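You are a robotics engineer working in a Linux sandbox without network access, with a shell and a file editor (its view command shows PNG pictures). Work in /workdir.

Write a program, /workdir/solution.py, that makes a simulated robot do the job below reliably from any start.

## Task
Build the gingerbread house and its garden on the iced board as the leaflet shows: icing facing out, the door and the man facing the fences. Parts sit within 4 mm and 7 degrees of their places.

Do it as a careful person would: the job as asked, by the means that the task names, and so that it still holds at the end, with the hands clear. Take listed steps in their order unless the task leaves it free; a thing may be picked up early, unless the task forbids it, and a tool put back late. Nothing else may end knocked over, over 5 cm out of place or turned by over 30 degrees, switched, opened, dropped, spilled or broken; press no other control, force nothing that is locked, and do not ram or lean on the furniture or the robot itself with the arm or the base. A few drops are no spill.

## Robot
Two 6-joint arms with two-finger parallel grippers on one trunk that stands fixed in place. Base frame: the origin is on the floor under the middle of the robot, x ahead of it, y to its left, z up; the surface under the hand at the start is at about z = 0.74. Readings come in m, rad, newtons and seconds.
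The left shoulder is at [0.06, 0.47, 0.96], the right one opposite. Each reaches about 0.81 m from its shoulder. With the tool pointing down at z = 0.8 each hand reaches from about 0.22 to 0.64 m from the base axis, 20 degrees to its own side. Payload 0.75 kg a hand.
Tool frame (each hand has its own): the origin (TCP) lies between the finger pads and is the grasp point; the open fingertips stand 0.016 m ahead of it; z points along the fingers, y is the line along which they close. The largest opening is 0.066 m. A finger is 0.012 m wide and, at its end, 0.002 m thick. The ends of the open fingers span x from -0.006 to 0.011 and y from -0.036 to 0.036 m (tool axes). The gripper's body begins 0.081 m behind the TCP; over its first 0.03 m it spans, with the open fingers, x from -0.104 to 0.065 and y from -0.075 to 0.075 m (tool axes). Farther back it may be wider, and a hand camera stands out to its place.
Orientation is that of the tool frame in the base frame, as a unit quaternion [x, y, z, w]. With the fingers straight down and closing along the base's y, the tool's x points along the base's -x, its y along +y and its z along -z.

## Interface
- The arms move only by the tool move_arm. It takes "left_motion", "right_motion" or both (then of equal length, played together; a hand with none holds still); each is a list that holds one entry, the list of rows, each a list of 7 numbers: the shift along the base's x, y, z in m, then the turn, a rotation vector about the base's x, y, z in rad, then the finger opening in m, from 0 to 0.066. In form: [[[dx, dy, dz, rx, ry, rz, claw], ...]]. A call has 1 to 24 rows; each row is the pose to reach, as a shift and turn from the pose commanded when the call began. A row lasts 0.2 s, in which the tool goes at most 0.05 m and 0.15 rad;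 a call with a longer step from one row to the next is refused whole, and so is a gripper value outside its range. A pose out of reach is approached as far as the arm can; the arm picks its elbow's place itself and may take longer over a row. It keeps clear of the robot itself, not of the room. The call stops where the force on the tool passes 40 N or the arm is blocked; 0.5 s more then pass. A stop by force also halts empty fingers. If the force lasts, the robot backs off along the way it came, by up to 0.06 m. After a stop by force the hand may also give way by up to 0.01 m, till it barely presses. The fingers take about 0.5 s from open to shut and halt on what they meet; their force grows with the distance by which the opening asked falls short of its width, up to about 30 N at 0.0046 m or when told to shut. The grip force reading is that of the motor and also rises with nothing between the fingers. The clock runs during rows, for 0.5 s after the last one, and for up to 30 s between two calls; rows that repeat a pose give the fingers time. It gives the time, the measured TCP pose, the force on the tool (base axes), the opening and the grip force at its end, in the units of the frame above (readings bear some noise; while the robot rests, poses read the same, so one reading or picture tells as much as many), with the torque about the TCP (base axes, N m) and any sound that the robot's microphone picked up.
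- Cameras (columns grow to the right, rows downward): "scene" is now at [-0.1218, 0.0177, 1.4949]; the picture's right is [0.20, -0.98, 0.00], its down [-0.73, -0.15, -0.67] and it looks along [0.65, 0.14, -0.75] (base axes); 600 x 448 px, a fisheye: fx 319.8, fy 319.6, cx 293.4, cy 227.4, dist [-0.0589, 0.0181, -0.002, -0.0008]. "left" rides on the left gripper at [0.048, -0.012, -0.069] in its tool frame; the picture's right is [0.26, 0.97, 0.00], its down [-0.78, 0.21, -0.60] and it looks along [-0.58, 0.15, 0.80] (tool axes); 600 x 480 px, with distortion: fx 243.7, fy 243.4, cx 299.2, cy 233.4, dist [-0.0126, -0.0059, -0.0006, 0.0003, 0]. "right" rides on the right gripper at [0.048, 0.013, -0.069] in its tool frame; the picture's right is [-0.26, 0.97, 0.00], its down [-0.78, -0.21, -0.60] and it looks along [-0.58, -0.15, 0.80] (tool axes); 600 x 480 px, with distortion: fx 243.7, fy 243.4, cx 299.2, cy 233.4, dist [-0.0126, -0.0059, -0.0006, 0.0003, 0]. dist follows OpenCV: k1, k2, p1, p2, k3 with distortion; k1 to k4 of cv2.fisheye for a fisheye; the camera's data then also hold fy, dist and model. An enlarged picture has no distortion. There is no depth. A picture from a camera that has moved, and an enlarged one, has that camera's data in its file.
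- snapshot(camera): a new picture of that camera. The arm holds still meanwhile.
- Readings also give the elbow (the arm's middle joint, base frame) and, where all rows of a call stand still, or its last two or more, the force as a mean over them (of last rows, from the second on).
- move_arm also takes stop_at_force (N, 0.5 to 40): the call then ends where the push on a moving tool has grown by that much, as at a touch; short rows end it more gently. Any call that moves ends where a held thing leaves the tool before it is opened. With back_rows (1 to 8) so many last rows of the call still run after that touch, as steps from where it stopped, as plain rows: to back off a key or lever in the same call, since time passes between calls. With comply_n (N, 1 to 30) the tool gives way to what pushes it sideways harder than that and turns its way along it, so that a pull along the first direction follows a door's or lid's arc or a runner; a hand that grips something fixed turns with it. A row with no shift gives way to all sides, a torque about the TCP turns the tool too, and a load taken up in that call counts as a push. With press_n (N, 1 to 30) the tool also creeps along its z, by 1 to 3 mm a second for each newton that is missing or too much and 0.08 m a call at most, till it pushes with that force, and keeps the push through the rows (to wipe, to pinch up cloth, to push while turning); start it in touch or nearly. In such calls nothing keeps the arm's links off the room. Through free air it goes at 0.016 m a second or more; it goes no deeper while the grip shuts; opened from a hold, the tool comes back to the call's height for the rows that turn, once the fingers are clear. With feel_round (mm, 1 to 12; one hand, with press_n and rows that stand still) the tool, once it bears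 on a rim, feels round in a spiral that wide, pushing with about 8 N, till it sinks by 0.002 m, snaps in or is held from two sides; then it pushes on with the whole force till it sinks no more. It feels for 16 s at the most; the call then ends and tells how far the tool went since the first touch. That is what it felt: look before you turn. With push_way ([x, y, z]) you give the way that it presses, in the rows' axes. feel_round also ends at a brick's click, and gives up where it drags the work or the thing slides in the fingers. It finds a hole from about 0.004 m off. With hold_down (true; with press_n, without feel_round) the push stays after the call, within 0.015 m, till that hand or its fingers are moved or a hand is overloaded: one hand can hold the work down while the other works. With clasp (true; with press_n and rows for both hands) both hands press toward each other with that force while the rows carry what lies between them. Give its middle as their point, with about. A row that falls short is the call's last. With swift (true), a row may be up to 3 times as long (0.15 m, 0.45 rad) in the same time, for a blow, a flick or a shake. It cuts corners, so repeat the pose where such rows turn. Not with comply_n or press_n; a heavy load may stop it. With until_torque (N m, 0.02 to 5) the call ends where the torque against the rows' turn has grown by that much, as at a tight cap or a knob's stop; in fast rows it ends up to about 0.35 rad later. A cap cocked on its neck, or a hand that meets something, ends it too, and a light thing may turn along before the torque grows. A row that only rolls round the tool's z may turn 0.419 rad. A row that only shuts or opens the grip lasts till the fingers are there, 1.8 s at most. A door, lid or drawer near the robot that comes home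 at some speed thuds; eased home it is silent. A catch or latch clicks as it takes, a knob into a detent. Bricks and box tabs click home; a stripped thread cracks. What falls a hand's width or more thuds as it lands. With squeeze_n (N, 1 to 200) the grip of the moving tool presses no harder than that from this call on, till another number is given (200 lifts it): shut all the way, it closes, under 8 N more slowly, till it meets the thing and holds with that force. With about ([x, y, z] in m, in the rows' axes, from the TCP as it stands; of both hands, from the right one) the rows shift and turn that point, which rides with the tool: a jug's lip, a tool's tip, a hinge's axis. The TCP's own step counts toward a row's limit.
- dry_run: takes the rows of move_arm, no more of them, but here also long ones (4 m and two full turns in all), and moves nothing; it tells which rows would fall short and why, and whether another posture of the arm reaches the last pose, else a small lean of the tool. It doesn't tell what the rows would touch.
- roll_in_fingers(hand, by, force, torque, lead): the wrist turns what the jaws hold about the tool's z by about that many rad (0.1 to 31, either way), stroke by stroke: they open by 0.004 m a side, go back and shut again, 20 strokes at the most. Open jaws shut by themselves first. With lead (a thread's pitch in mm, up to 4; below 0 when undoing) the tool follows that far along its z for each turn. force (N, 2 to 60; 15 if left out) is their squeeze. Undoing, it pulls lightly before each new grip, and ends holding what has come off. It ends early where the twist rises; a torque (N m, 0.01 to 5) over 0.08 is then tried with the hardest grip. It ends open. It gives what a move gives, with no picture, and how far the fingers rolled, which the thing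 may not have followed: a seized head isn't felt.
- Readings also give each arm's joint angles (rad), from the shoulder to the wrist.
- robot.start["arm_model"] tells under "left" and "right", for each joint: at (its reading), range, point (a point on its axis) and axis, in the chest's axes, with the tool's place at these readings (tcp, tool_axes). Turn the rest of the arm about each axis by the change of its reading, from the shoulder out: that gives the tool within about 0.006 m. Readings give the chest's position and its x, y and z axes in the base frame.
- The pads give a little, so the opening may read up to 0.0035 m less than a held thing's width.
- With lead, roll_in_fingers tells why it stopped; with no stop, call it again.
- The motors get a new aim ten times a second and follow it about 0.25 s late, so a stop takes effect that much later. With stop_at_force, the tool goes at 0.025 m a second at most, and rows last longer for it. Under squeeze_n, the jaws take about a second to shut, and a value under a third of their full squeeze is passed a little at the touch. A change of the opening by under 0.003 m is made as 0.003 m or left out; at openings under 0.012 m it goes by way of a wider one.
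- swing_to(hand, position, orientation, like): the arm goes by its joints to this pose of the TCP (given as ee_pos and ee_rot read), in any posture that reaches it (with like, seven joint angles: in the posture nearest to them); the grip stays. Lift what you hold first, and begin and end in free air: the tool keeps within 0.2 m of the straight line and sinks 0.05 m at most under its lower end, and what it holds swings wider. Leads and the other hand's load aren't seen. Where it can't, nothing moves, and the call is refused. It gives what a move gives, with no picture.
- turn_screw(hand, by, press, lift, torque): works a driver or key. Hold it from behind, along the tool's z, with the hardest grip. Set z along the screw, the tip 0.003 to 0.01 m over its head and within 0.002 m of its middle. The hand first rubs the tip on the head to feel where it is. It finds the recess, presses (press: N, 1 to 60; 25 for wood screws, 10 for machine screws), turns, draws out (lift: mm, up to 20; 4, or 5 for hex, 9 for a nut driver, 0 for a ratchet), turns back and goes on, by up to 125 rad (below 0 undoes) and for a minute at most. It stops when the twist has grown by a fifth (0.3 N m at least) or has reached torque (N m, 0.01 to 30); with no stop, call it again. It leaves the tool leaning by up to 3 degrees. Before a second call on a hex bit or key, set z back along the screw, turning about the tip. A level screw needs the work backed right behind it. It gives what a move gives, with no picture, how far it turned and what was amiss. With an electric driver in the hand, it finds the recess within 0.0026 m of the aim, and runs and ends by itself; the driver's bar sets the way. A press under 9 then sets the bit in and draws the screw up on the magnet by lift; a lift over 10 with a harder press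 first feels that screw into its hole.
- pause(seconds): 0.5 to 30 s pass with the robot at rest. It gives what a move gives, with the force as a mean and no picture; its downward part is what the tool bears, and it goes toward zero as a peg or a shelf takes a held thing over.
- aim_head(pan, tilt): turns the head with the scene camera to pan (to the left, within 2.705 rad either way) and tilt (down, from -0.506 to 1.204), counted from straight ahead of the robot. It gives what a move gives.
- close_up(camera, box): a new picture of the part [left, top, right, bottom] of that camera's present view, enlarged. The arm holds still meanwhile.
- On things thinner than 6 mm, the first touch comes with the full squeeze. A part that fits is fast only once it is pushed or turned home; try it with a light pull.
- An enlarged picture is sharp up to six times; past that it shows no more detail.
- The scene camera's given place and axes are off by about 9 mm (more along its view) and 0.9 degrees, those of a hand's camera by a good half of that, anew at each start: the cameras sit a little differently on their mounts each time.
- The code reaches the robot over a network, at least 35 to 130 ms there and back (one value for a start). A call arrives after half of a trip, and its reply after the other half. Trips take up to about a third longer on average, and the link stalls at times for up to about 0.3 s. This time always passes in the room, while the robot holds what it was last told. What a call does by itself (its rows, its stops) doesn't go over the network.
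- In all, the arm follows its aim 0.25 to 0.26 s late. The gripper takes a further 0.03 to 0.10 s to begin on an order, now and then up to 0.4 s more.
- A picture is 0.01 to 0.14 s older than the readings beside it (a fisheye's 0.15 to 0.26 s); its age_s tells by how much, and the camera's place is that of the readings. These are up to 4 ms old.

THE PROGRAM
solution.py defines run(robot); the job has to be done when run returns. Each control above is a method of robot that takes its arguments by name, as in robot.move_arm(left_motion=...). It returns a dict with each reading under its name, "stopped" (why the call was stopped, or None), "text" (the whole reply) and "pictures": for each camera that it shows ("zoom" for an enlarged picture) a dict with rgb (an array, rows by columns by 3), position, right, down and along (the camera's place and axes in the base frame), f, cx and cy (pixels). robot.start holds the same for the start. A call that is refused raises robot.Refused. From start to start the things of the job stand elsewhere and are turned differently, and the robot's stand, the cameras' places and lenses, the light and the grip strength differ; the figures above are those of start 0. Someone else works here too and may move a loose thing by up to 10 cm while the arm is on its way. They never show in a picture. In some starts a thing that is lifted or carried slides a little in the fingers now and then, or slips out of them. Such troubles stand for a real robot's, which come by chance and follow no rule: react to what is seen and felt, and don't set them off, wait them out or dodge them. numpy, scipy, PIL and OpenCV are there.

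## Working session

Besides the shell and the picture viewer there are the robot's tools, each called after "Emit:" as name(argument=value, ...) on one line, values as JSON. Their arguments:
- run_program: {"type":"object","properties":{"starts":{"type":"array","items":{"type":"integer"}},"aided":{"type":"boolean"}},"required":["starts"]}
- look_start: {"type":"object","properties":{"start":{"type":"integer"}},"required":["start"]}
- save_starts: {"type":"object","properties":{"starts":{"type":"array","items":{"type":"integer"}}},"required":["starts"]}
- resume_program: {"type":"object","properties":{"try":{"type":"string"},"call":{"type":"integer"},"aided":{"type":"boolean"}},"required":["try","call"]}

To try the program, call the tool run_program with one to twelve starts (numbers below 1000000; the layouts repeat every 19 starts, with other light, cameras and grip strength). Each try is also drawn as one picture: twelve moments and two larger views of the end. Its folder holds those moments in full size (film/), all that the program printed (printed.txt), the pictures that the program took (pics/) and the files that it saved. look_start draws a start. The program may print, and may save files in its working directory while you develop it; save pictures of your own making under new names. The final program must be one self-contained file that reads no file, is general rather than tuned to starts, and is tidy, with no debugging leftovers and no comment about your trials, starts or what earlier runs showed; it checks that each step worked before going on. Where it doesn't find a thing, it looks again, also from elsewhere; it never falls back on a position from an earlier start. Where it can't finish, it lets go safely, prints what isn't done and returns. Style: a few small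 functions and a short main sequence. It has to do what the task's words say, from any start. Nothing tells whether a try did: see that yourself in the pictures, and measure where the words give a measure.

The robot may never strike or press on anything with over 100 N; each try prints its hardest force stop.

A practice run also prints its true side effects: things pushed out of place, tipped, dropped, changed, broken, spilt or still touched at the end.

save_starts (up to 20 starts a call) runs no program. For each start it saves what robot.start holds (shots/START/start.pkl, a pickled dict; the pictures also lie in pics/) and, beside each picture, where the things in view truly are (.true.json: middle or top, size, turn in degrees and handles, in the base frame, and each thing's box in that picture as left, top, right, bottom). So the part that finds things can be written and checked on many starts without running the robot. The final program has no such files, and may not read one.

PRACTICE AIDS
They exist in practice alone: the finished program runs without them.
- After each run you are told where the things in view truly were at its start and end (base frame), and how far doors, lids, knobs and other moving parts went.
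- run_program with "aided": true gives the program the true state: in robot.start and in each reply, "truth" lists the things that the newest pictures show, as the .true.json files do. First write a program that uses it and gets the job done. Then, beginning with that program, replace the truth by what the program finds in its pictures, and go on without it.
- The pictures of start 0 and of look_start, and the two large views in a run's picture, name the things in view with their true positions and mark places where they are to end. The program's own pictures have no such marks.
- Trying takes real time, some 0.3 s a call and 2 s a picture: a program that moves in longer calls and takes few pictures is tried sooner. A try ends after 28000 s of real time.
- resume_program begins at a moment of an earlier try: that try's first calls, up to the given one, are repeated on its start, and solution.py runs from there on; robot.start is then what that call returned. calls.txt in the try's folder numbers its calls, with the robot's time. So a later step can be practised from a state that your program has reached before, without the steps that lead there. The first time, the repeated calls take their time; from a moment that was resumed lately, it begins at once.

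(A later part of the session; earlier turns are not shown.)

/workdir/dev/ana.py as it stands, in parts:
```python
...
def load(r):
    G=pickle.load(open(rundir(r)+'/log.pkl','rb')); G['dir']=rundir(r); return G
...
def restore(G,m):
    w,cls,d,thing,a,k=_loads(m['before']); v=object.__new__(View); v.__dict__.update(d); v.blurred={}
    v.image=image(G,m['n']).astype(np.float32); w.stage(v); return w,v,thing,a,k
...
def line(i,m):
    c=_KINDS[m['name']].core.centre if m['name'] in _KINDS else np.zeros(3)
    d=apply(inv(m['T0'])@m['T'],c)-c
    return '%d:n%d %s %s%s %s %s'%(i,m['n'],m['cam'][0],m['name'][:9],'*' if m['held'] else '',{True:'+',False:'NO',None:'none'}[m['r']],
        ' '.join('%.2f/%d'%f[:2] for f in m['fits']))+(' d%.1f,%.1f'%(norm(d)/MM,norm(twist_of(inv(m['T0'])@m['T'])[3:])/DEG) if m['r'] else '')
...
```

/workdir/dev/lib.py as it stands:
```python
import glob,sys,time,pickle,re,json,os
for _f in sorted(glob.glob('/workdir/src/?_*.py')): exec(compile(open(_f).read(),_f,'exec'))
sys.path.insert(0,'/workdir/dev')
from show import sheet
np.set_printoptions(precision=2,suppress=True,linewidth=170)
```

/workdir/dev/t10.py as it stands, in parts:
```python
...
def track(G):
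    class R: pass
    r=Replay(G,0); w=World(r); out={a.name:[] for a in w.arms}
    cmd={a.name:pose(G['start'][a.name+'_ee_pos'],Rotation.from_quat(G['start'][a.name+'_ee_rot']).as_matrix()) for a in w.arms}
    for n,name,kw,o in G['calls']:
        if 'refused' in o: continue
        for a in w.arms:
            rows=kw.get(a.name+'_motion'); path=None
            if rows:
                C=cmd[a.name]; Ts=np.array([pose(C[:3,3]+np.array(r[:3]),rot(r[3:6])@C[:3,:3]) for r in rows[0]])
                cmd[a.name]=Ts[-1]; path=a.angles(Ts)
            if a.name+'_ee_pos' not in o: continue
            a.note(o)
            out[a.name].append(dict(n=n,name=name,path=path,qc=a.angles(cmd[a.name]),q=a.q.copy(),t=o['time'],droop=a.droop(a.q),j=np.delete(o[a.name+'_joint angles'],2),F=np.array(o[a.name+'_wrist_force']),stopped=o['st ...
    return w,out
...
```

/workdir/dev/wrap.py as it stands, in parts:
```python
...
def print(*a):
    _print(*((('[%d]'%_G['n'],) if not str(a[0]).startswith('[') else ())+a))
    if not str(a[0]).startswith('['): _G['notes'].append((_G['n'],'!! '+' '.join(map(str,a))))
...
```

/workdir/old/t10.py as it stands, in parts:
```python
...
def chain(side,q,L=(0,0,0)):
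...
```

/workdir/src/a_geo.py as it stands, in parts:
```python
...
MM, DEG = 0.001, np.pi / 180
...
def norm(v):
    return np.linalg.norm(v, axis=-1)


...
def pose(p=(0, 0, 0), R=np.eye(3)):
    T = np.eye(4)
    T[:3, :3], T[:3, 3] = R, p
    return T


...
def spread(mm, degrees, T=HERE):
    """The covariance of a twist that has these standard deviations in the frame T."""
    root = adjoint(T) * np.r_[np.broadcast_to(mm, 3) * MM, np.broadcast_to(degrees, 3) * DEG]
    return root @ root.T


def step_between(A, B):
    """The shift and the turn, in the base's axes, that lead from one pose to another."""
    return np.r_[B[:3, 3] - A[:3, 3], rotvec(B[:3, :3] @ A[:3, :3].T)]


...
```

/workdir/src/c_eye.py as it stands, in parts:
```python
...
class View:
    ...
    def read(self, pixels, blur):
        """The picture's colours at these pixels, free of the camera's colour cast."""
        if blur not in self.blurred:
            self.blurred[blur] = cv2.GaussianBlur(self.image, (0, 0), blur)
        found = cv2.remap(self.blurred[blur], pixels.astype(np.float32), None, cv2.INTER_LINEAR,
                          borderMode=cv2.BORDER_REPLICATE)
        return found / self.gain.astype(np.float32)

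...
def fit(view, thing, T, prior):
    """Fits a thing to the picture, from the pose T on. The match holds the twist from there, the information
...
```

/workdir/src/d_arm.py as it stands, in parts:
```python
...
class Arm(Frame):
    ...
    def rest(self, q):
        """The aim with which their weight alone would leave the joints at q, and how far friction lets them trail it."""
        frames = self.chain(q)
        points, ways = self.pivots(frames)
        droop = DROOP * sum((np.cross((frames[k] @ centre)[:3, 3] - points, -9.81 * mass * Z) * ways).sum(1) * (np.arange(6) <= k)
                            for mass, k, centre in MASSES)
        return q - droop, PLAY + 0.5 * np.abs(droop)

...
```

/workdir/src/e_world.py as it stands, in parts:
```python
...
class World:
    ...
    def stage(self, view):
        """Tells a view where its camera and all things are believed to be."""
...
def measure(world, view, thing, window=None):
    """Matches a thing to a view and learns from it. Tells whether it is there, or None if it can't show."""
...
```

View /workdir/pics/m.png

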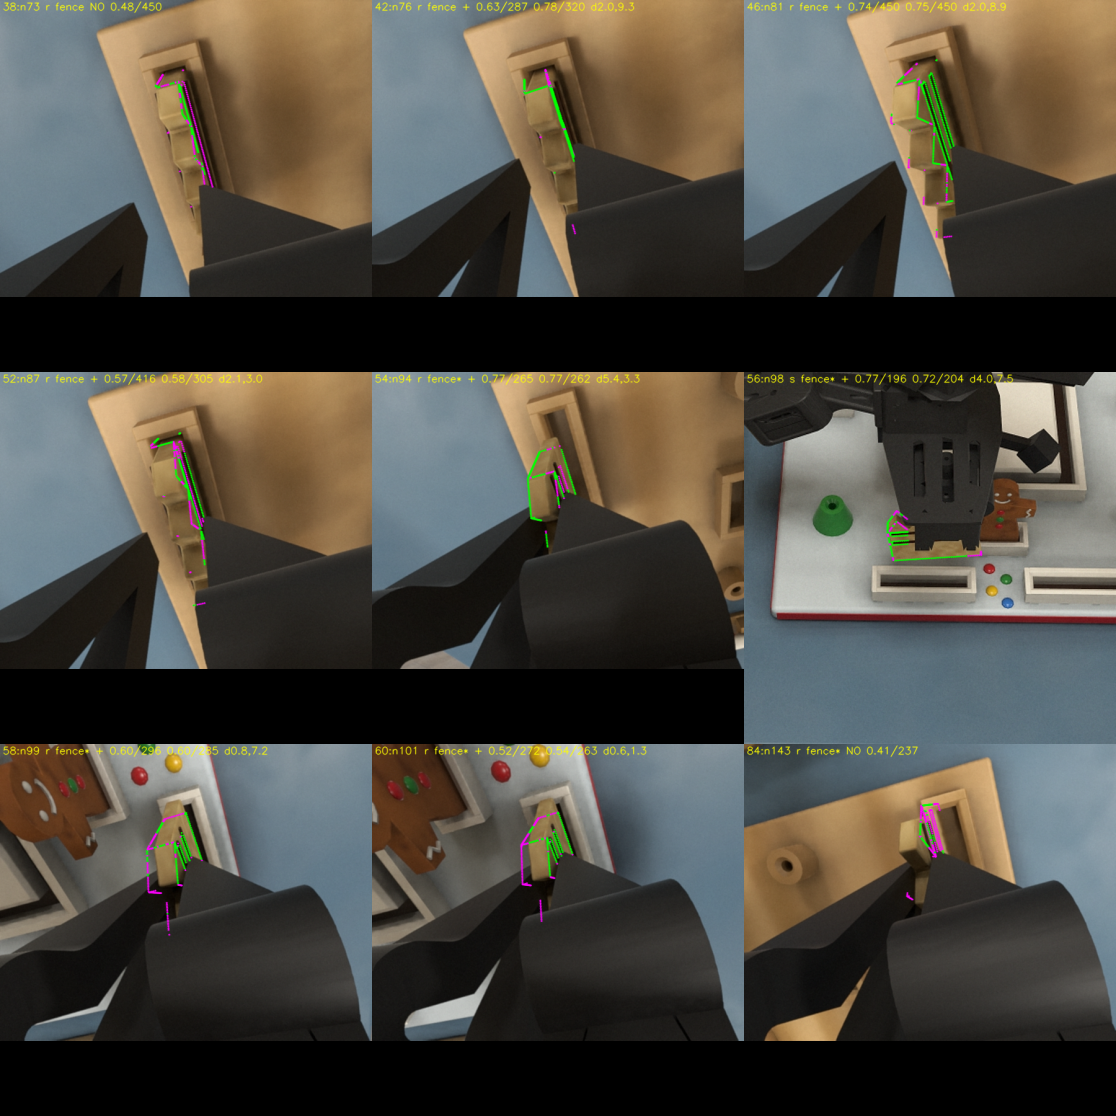

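```bash
cd /workdir; cat > /tmp/t.py <<'E'
__name__='x'
exec(open('/workdir/dev/ana.py').read())
import copy
def scaled(S,f):
    s=copy.copy(S); f=np.array(f,float); s.corners=S.corners*f; s.low=S.low*f; s.high=S.high*f
    def pl(P):
        n=P[...,:3]/f; l=norm(n)[...,None]; return np.concatenate([n/l,P[...,3:]/l],-1)
    s.planes=pl(S.planes); s.faces=pl(S.faces); return s
GRAIN=0.2*MM
for r,lo,hi,name,ax in ('10:12',50,120,'gable',1),('10:12',120,181,'side',1),('10:15',48,72,'man',1),('10:15',72,102,'fence',1),('10:12',184,218,'roof',1):
  G=load(r)
  for i,m in enumerate(G['meas']):
    if lo<=m['n']<=hi and name in m['name'] and m['cam']!='scene' and m['r']:
        w,v,t,a,k=restore(G,m); measure(w,v,t,*a,**k); w.stage(v); out=[]
        for f in (0.7,0.8,0.9,1,1.1) if name!='roof' else (0.92,0.94,0.96,0.98,1):
            v.solids[t]=(scaled(t.kind.look,[f if j==ax else 1 for j in range(3)]),t.T)
            q=fit(v,t,t.T,spread(0.7,1,pose(t.kind.core.centre)) if name!='roof' else spread(3,3)); out.append(q.share)
        print(r,line(i,m)[:24],np.array(out))
E
timeout 500 python /tmp/t.py
```

```text
10:12 26:n51 l window ga + 0.8 [0.65 0.7  0.78 0.81 0.69]
10:12 28:n53 l window ga + 0.8 [0.67 0.72 0.72 0.79 0.66]
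10:12 30:n59 l window ga* + 0. [0.67 0.68 0.7  0.71 0.6 ]
10:12 32:n63 l window ga* + 0. [0.68 0.7  0.72 0.69 0.62]
10:12 34:n66 r window ga* + 0. [0.58 0.71 0.64 0.61 0.62]
10:12 44:n83 r window ga* + 0. [0.5  0.52 0.47 0.54 0.57]
10:12 46:n85 r window ga* + 0. [0.5  0.5  0.45 0.52 0.52]
10:12 48:n93 r window ga + 0.6 [0.45 0.57 0.58 0.58 0.51]
10:12 50:n96 l door gabl + 0.7 [0.58 0.58 0.61 0.57 0.4 ]
10:12 52:n98 l door gabl + 0.7 [0.62 0.57 0.55 0.57 0.42]
10:12 54:n105 l door gabl* + 0 [0.44 0.38 0.45 0.36 0.33]
10:12 58:n109 l door gabl* + 0 [0.37 0.38 0.42 0.38 0.37]
10:12 60:n111 l door gabl* + 0 [0.43 0.4  0.42 0.37 0.34]
10:12 62:n117 l door gabl + 0. [0.66 0.65 0.65 0.73 0.55]
10:12 64:n120 l side wall + 0. [0.59 0.6  0.64 0.68 0.39]
10:12 66:n122 l side wall + 0. [0.65 0.6  0.54 0.63 0.63]
10:12 68:n128 l side wall* + 0 [0.44 0.43 0.64 0.61 0.55]
10:12 80:n134 l side wall* + 0 [0.52 0.39 0.54 0.66 0.59]
10:12 84:n139 l side wall* + 0 [0.56 0.53 0.6  0.62 0.56]
10:12 86:n149 l side wall + 0. [0.63 0.66 0.77 0.7  0.68]
10:12 88:n154 r side wall + 0. [0.35 0.4  0.52 0.6  0.54]
10:12 90:n156 r side wall + 0. [0.31 0.34 0.41 0.56 0.47]
10:12 92:n162 r side wall* + 0 [0.48 0.44 0.62 0.65 0.5 ]
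10:12 100:n169 r side wall* +  [0.4  0.44 0.47 0.42 0.37]
10:12 104:n171 r side wall* +  [0.38 0.46 0.49 0.45 0.45]
10:12 108:n173 r side wall* +  [0.43 0.41 0.51 0.56 0.46]
10:12 110:n180 r side wall + 0 [0.61 0.64 0.76 0.65 0.65]
10:15 24:n48 r man + 0.71/450  [0.4  0.49 0.52 0.63 0.53]
10:15 26:n50 r man + 0.66/450  [0.49 0.52 0.54 0.59 0.49]
10:15 28:n56 r man* + 0.56/228 [0.5  0.58 0.53 0.54 0.56]
10:15 32:n59 r man* + 0.57/277 [0.42 0.6  0.54 0.58 0.53]
10:15 34:n61 r man* + 0.59/281 [0.42 0.49 0.5  0.5  0.49]
10:15 36:n70 r man + 0.64/450  [0.51 0.5  0.66 0.39 0.38]
10:15 42:n76 r fence + 0.63/28 [0.58 0.59 0.62 0.62 0.63]
10:15 44:n79 r fence + 0.80/34 [0.49 0.51 0.52 0.57 0.56]
10:15 46:n81 r fence + 0.74/45 [0.59 0.59 0.58 0.62 0.57]
10:15 52:n87 r fence + 0.57/41 [0.65 0.58 0.55 0.51 0.5 ]
10:15 54:n94 r fence* + 0.77/2 [0.45 0.61 0.56 0.62 0.53]
10:15 58:n99 r fence* + 0.60/2 [0.68 0.6  0.53 0.53 0.47]
10:15 60:n101 r fence* + 0.52/ [0.54 0.43 0.4  0.39 0.44]
10:12 111:n184 l roof + 0.91/4 [0.41 0.46 0.51 0.69 0.86]
10:12 112:n186 l roof + 0.91/4 [0.45 0.48 0.56 0.66 0.85]
10:12 114:n192 l roof* + 0.60/ [0.6  0.6  0.59 0.62 0.61]
10:12 118:n197 l roof* + 0.51/ [0.5  0.46 0.44 0.46 0.43]
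10:12 120:n201 l roof* + 0.61/ [0.53 0.54 0.51 0.54 0.51]
10:12 122:n210 l roof + 0.71/4 [0.5  0.51 0.6  0.66 0.7 ]
10:12 124:n215 r roof + 0.70/4 [0.48 0.5  0.57 0.65 0.67]
10:12 126:n217 r roof + 0.71/4 [0.46 0.5  0.53 0.54 0.64]
```

```bash
cd /workdir; cat > dev/t5.py <<'E'
__name__='x'
exec(open('/workdir/dev/t10.py').read().split("if sys.argv[0]")[0])
G=load(sys.argv[1]); w,out=track(G); lo,hi=int(sys.argv[3]),int(sys.argv[4]); last=None; a=w.arms[sys.argv[2]=='right']
for d in out[sys.argv[2]]:
    if lo<=d['n']<=hi and last and d['path'] is not None:
        free,play=a.rest(d['q']); e=step_between(a.chain(last['q'])[-1],a.chain(d['q'])[-1])
        print(d['n'],len(d['path']),'q',np.degrees(d['q']).round(0),'dq',np.degrees(d['q']-last['q']).round(1),'lag/play',((d['qc']-free)/play).round(1),'dx',(e[:3]/MM).round(1),'F',d['F'],d['stopped'] or '')
    last=d
E
sed -i "s/droop=a.droop(a.q)/droop=a.q-a.rest(a.q)[0]/" dev/t10.py
timeout 300 python dev/ana.py 10:13 ls 40 300 | grep '#'; timeout 200 python dev/t5.py 10:13 left 60 84;  timeout 200 python dev/t5.py 10:13 left 172 181; timeout 200 python dev/t5.py 10:13 right 244 266
```

```text
#49 pick_up left window gable
#64 put_down left window gable
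#72 !! something holds the left hand back
#72 put_down left window gable
#83 !! something holds the left hand back
#83 put_down left window gable
#100 pick_up right window gable
#115 put_down right window gable
#131 DONE 0 window gable 0.08 t=226
#131 pick_up left door gable
#145 put_down left door gable
#158 DONE 1 door gable 0.13 t=266
#158 pick_up left side wall
#174 put_down left side wall
#180 !! something holds the left hand back
#180 put_down left side wall
#199 DONE 2 side wall 0.42 t=324
#199 pick_up left side wall
#213 hand_over left side wall
#221 hand_over left side wall
#242 put_down right side wall
#257 !! something holds the right hand back
#257 put_down right side wall
#264 !! something holds the right hand back
#264 put_down right side wall
#277 !! something holds the right hand back
#277 put_down right side wall
#284 !! something holds the right hand back
#284 SKIP 3 side wall 
60 1 q [ 35.  58.  44. -11.  85. 121.] dq [ 0.  -0.1 -0.5 -0.   0.3  0.1] lag/play [-2.7 -0.1  1.2  6.4 -4.1 -2.8] dx [ 1.  -0.8  3.2] F [-1.7  1.7  0.3] 
61 5 q [ 35.  57.  42. -11.  88. 121.] dq [-0.  -0.7 -1.3  0.1  2.3 -0.3] lag/play [-2.1 -0.7  0.4  5.8 -2.3 -5.2] dx [-0.3  0.3 14.2] F [ 0.5 -0.6 -3.4] 
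62 7 q [ 35.  56.  39. -11.  91. 120.] dq [ 0.  -1.2 -2.8  0.   3.9 -0.9] lag/play [-2.3 -0.9  1.9  5.6 -5.  -3.9] dx [ 0.1 -0.4 26.4] F [ 0.8 -0.2 -2.7] 
65 16 q [38. 53. 39.  2. 82. 30.] dq [  2.9  -2.7  -0.7  12.6  -9.4 -90. ] lag/play [ 0.7  0.3 -2.4 -3.4  5.2 -2.9] dx [-10.5 -82.1  27.6] F [ 4.5 -4.3 -2.5] 
66 15 q [ 40.  51.  38.  14.  73. -57.] dq [  2.4  -2.4  -0.8  12.3  -8.8 -86.4] lag/play [  2.8  -2.3   9.   -4.6 -16.   -2.4] dx [-15.5 -73.2  42.9] F [ 7.1 -6.   0.5] 
67 4 q [ 40.  55.  39.  14.  73. -57.] dq [-0.2  4.8  1.3  0.3 -0.1 -0.4] lag/play [  2.2   1.2   3.9  -6.  -12.4   1.2] dx [ -6.2   6.9 -60. ] F [ 1.7 -0.5  0.6] 
70 8 q [ 40.  58.  41.  15.  70. -58.] dq [ 0.1  2.2  2.2  0.2 -3.5 -0.9] lag/play [  3.6   1.    3.8  -6.  -11.9   0.8] dx [ -1.5  -0.2 -34.4] F [-3.2  2.3  0.6] 
71 3 q [ 40.  58.  40.  14.  70. -58.] dq [-0.   0.5 -1.2 -0.2  0.8 -0. ] lag/play [  1.8   0.5   4.6  -6.9 -13.8   0.9] dx [ 1.2 -0.3  0.5] F [-3.4  3.4  0.5] 
72 3 q [ 40.  58.  39.  14.  71. -58.] dq [ 0.1 -0.2 -1.4  0.1  0.5  0.3] lag/play [  1.4  -1.4   8.1  -5.3 -16.9   0.3] dx [ 2.6 -3.4 10.1] F [ 0.3 -1.4 -1.4] 
73 3 q [ 40.  57.  39.  14.  73. -57.] dq [ 0.  -1.2 -0.2 -0.3  2.4  0.4] lag/play [  1.2  -1.6   3.9  -6.7 -10.6   3.3] dx [-3.7  3.5 12.3] F [ 0.6 -1.2 -3.1] 
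76 6 q [ 40.  58.  40.  14.  70. -58.] dq [-0.1  1.4  1.4  0.2 -2.8 -0.7] lag/play [  1.8   0.5   6.5  -5.4 -14.8   1.7] dx [  1.3  -0.1 -22.1] F [ 0.8 -0.1  1. ] 
77 3 q [ 40.  58.  39.  15.  71. -58.] dq [-0.  -0.1 -1.1  0.3  0.6 -0. ] lag/play [  3.9  -1.7   7.9  -7.  -17.6   3.6] dx [ 1.3 -2.3  7.1] F [ 5.8 -5.3 -1. ] 
78 3 q [ 40.  58.  40.  15.  71. -58.] dq [-0.  -0.1  1.2 -0.2 -0.6 -0. ] lag/play [  4.2  -1.6   7.   -8.  -16.3   4.4] dx [-1.5  2.5 -6.2] F [ 4.6 -3.9 -1.1] 
81 3 q [ 40.  58.  40.  14.  71. -58.] dq [ 0.1 -0.1 -0.2 -0.2  0.  -0. ] lag/play [  4.1  -1.7   5.8  -7.2 -17.4   4.6] dx [ 0.6 -0.6  1.9] F [-0.3 -0.8 -2.9] 
82 3 q [ 40.  58.  40.  14.  70. -58.] dq [ 0.1 -0.3 -0.3 -0.  -0.3  0.2] lag/play [  3.6  -1.4   6.4  -5.  -15.7   3.1] dx [ 1.6 -2.2  5. ] F [ 2.  -1.4 -0.8] 
83 3 q [ 40.  58.  40.  14.  71. -58.] dq [-0.   0.7  0.2  0.2  0.3  0.1] lag/play [  1.9   0.    7.2  -5.8 -15.1   0.5] dx [-2.6  1.9 -8.7] F [-3.8  4.1 -0.5] 
84 3 q [ 40.  57.  37.  14.  74. -56.] dq [ 0.  -1.5 -3.  -0.4  3.3  1.3] lag/play [  1.7  -2.    8.   -6.7 -14.7  -2.9] dx [ 2.6 -1.9 31.8] F [ 6.3 -5.6 -0.5] 
172 7 q [ 39.  25.  97. -11.  66. 129.] dq [ 0.1 -2.9 -0.9  0.3  3.8 -0.5] lag/play [-3.8  0.  -0.7  8.9 -3.8 -9.9] dx [-0.9  0.4 26. ] F [-0.8 -0.4 -2.3] 
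175 17 q [ 48.  43.  64. -11.  61.  48.] dq [  8.6  17.6 -32.7   0.5  -5.3 -81.6] lag/play [ 0.7  2.3 -2.6 -1.5  4.2 -0.8] dx [  71.8 -175.5    7.9] F [-2.3  3.5 -0.8] 
178 7 q [48. 46. 64. -8. 57. 47.] dq [-0.5  3.3 -0.   2.4 -3.5 -0.5] lag/play [-0.   2.  -1.   1.7  0.9  0.4] dx [  1.1  -5.5 -31.7] F [-2.1  1.5  0.1] 
179 3 q [47. 46. 64. -8. 57. 47.] dq [-0.1  0.1  0.   0.3 -0.2 -0.1] lag/play [ 2.8 -0.3 -0.6  0.2  0.7  3.5] dx [ 0.4  0.  -0.7] F [ 2.5 -2.  -2.7] 
180 3 q [47. 46. 64. -8. 57. 47.] dq [ 0.  -0.1  0.1 -0.1 -0.2  0.2] lag/play [ 3.3 -0.3 -0.6  1.4  1.3  2.5] dx [ 0.6 -0.2  0.8] F [ 2.5 -1.3 -3.1] 
181 3 q [47. 41. 67. -8. 57. 46.] dq [-0.7 -4.5  2.9  0.5  0.6 -0.9] lag/play [ 0.4  0.3 -1.5  0.   6.3 -1.3] dx [-1.4  9.4 28. ] F [ 5.  -4.4 -1.8] 
244 21 q [  46.   27.   69.   -3.   76. -132.] dq [   0.5    5.9  -12.9  -17.    10.9 -118.9] lag/play [  0.2  -0.1   6.5  -0.5 -23.8  -1.6] dx [ 47.1 -22.9  10.7] F [-2.6 -4.2 -0.8] 
245 6 q [  46.   48.   54.   -3.   77. -132.] dq [  0.   20.2 -14.6  -0.2   0.1  -0.2] lag/play [  0.1  -0.1   8.2   1.2 -27.5   0.5] dx [  32.6   33.  -110.9] F [-4.1 -5.5 -0.4] 
248 8 q [  46.   52.   52.   -2.   75. -132.] dq [ 0.6  4.3 -2.1  1.3 -1.6 -0. ] lag/play [  1.    0.4   5.8   6.2 -22.8  -1.9] dx [ -3.3  12.3 -31.9] F [-4.6 -5.3  0.2] 
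249 3 q [  46.   52.   51.   -2.   76. -132.] dq [-0.   0.5 -0.9  0.1  0.9 -0.1] lag/play [  1.6  -0.1   8.    6.  -26.6  -1.3] dx [0.3 0.1 0.1] F [-4.4 -5.3 -0.2] 
250 3 q [  46.   52.   51.   -2.   76. -132.] dq [-0.1 -0.1 -0.2  0.2  0.1  0.2] lag/play [  2.9  -2.   10.7   5.1 -30.6  -0.7] dx [1.1 0.  1.8] F [ 4.4  2.7 -0.4] 
252 3 q [  46.   52.   51.   -2.   76. -132.] dq [-0.1 -0.1  0.  -0.2 -0.1 -0.1] lag/play [ -1.5  -1.8   9.2   1.4 -31.   -3. ] dx [ 1.4 -0.7  0.6] F [-1.3 -1.1 -1.4] 
253 3 q [  46.   53.   50.   -2.   76. -132.] dq [-0.1  0.8 -0.7 -0.1 -0.  -0.2] lag/play [ -1.1  -0.6  10.7   2.  -31.7  -2. ] dx [ 1.8  0.2 -4.1] F [0.9 0.6 1.4] 
254 3 q [  46.   53.   50.   -2.   76. -132.] dq [-0.1 -0.  -0.1 -0.  -0.  -0.1] lag/play [ -0.6  -2.6  11.8   2.1 -33.2  -1.4] dx [0.9 0.  0.9] F [ 0.9  0.5 -1. ] 
255 4 q [  46.   55.   46.   -2.   77. -131.] dq [-0.2  2.1 -3.8 -0.3  1.6  0.8] lag/play [  9.3  -0.4   8.4   5.3 -30.3   2.1] dx [ 6.6  2.6 -2. ] F [ -5.9 -10.3   1.2] 
256 4 q [  45.   55.   46.   -2.   77. -131.] dq [-0.2  0.2 -0.6 -0.   0.1 -0.2] lag/play [ 12.5  -2.7  10.    7.7 -33.6   4.3] dx [ 2.8 -0.1  1.2] F [ 4.4 -1.1 -2.7] 
257 5 q [  46.   55.   46.   -2.   77. -131.] dq [ 0.  -0.2  0.4 -0.  -0.3  0. ] lag/play [ 13.9  -2.5  10.7   8.9 -31.3   5. ] dx [-0.2  0.1  0.4] F [ 7.5  2.2 -1.3] 
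258 9 q [  29.   39.   45.    7.   80. -127.] dq [-16.5 -16.4  -1.2   9.4   2.8   4.6] lag/play [ -2.   -2.9  12.2   2.6 -30.   -4.7] dx [  90.4 -101.6  175.1] F [ 2.6  1.7 -1. ] 
259 8 q [  45.   48.   55.   -2.   75. -133.] dq [16.4  9.  10.  -8.7 -4.9 -6.1] lag/play [  1.1   0.8   6.2   0.3 -21.    0.5] dx [-103.9   90.6 -147.6] F [1.5 0.6 1. ] 
262 7 q [  46.   51.   52.   -2.   75. -132.] dq [ 0.8  3.6 -3.  -0.1 -0.5  0.9] lag/play [  2.4   1.3   5.5  -1.1 -23.9   4.5] dx [  0.6  11.2 -20.2] F [-5.2 -5.6  6.8] 
263 4 q [  46.   52.   51.   -2.   75. -132.] dq [ 0.1  0.4 -0.7 -0.2  0.3  0.5] lag/play [ -0.5   1.1   6.8  -0.6 -25.6   1.1] dx [ 0.4  1.4 -0.1] F [-5.  -4.5  7.6] 
264 4 q [  46.   52.   51.   -2.   75. -132.] dq [ 0.   0.4 -0.7 -0.   0.2 -0.1] lag/play [ -1.2   1.    8.7  -1.1 -27.    0.1] dx [1.3 1.4 0.1] F [-1.2 -1.8  9.9] 
265 3 q [  46.   49.   55.   -2.   75. -132.] dq [-0.8 -3.1  4.  -0.2  0.2 -0.4] lag/play [ -2.7  -1.8   8.1   0.4 -20.9  -4. ] dx [ -2.7 -14.9  10.4] F [ 4.1  5.4 -0.8] 
```

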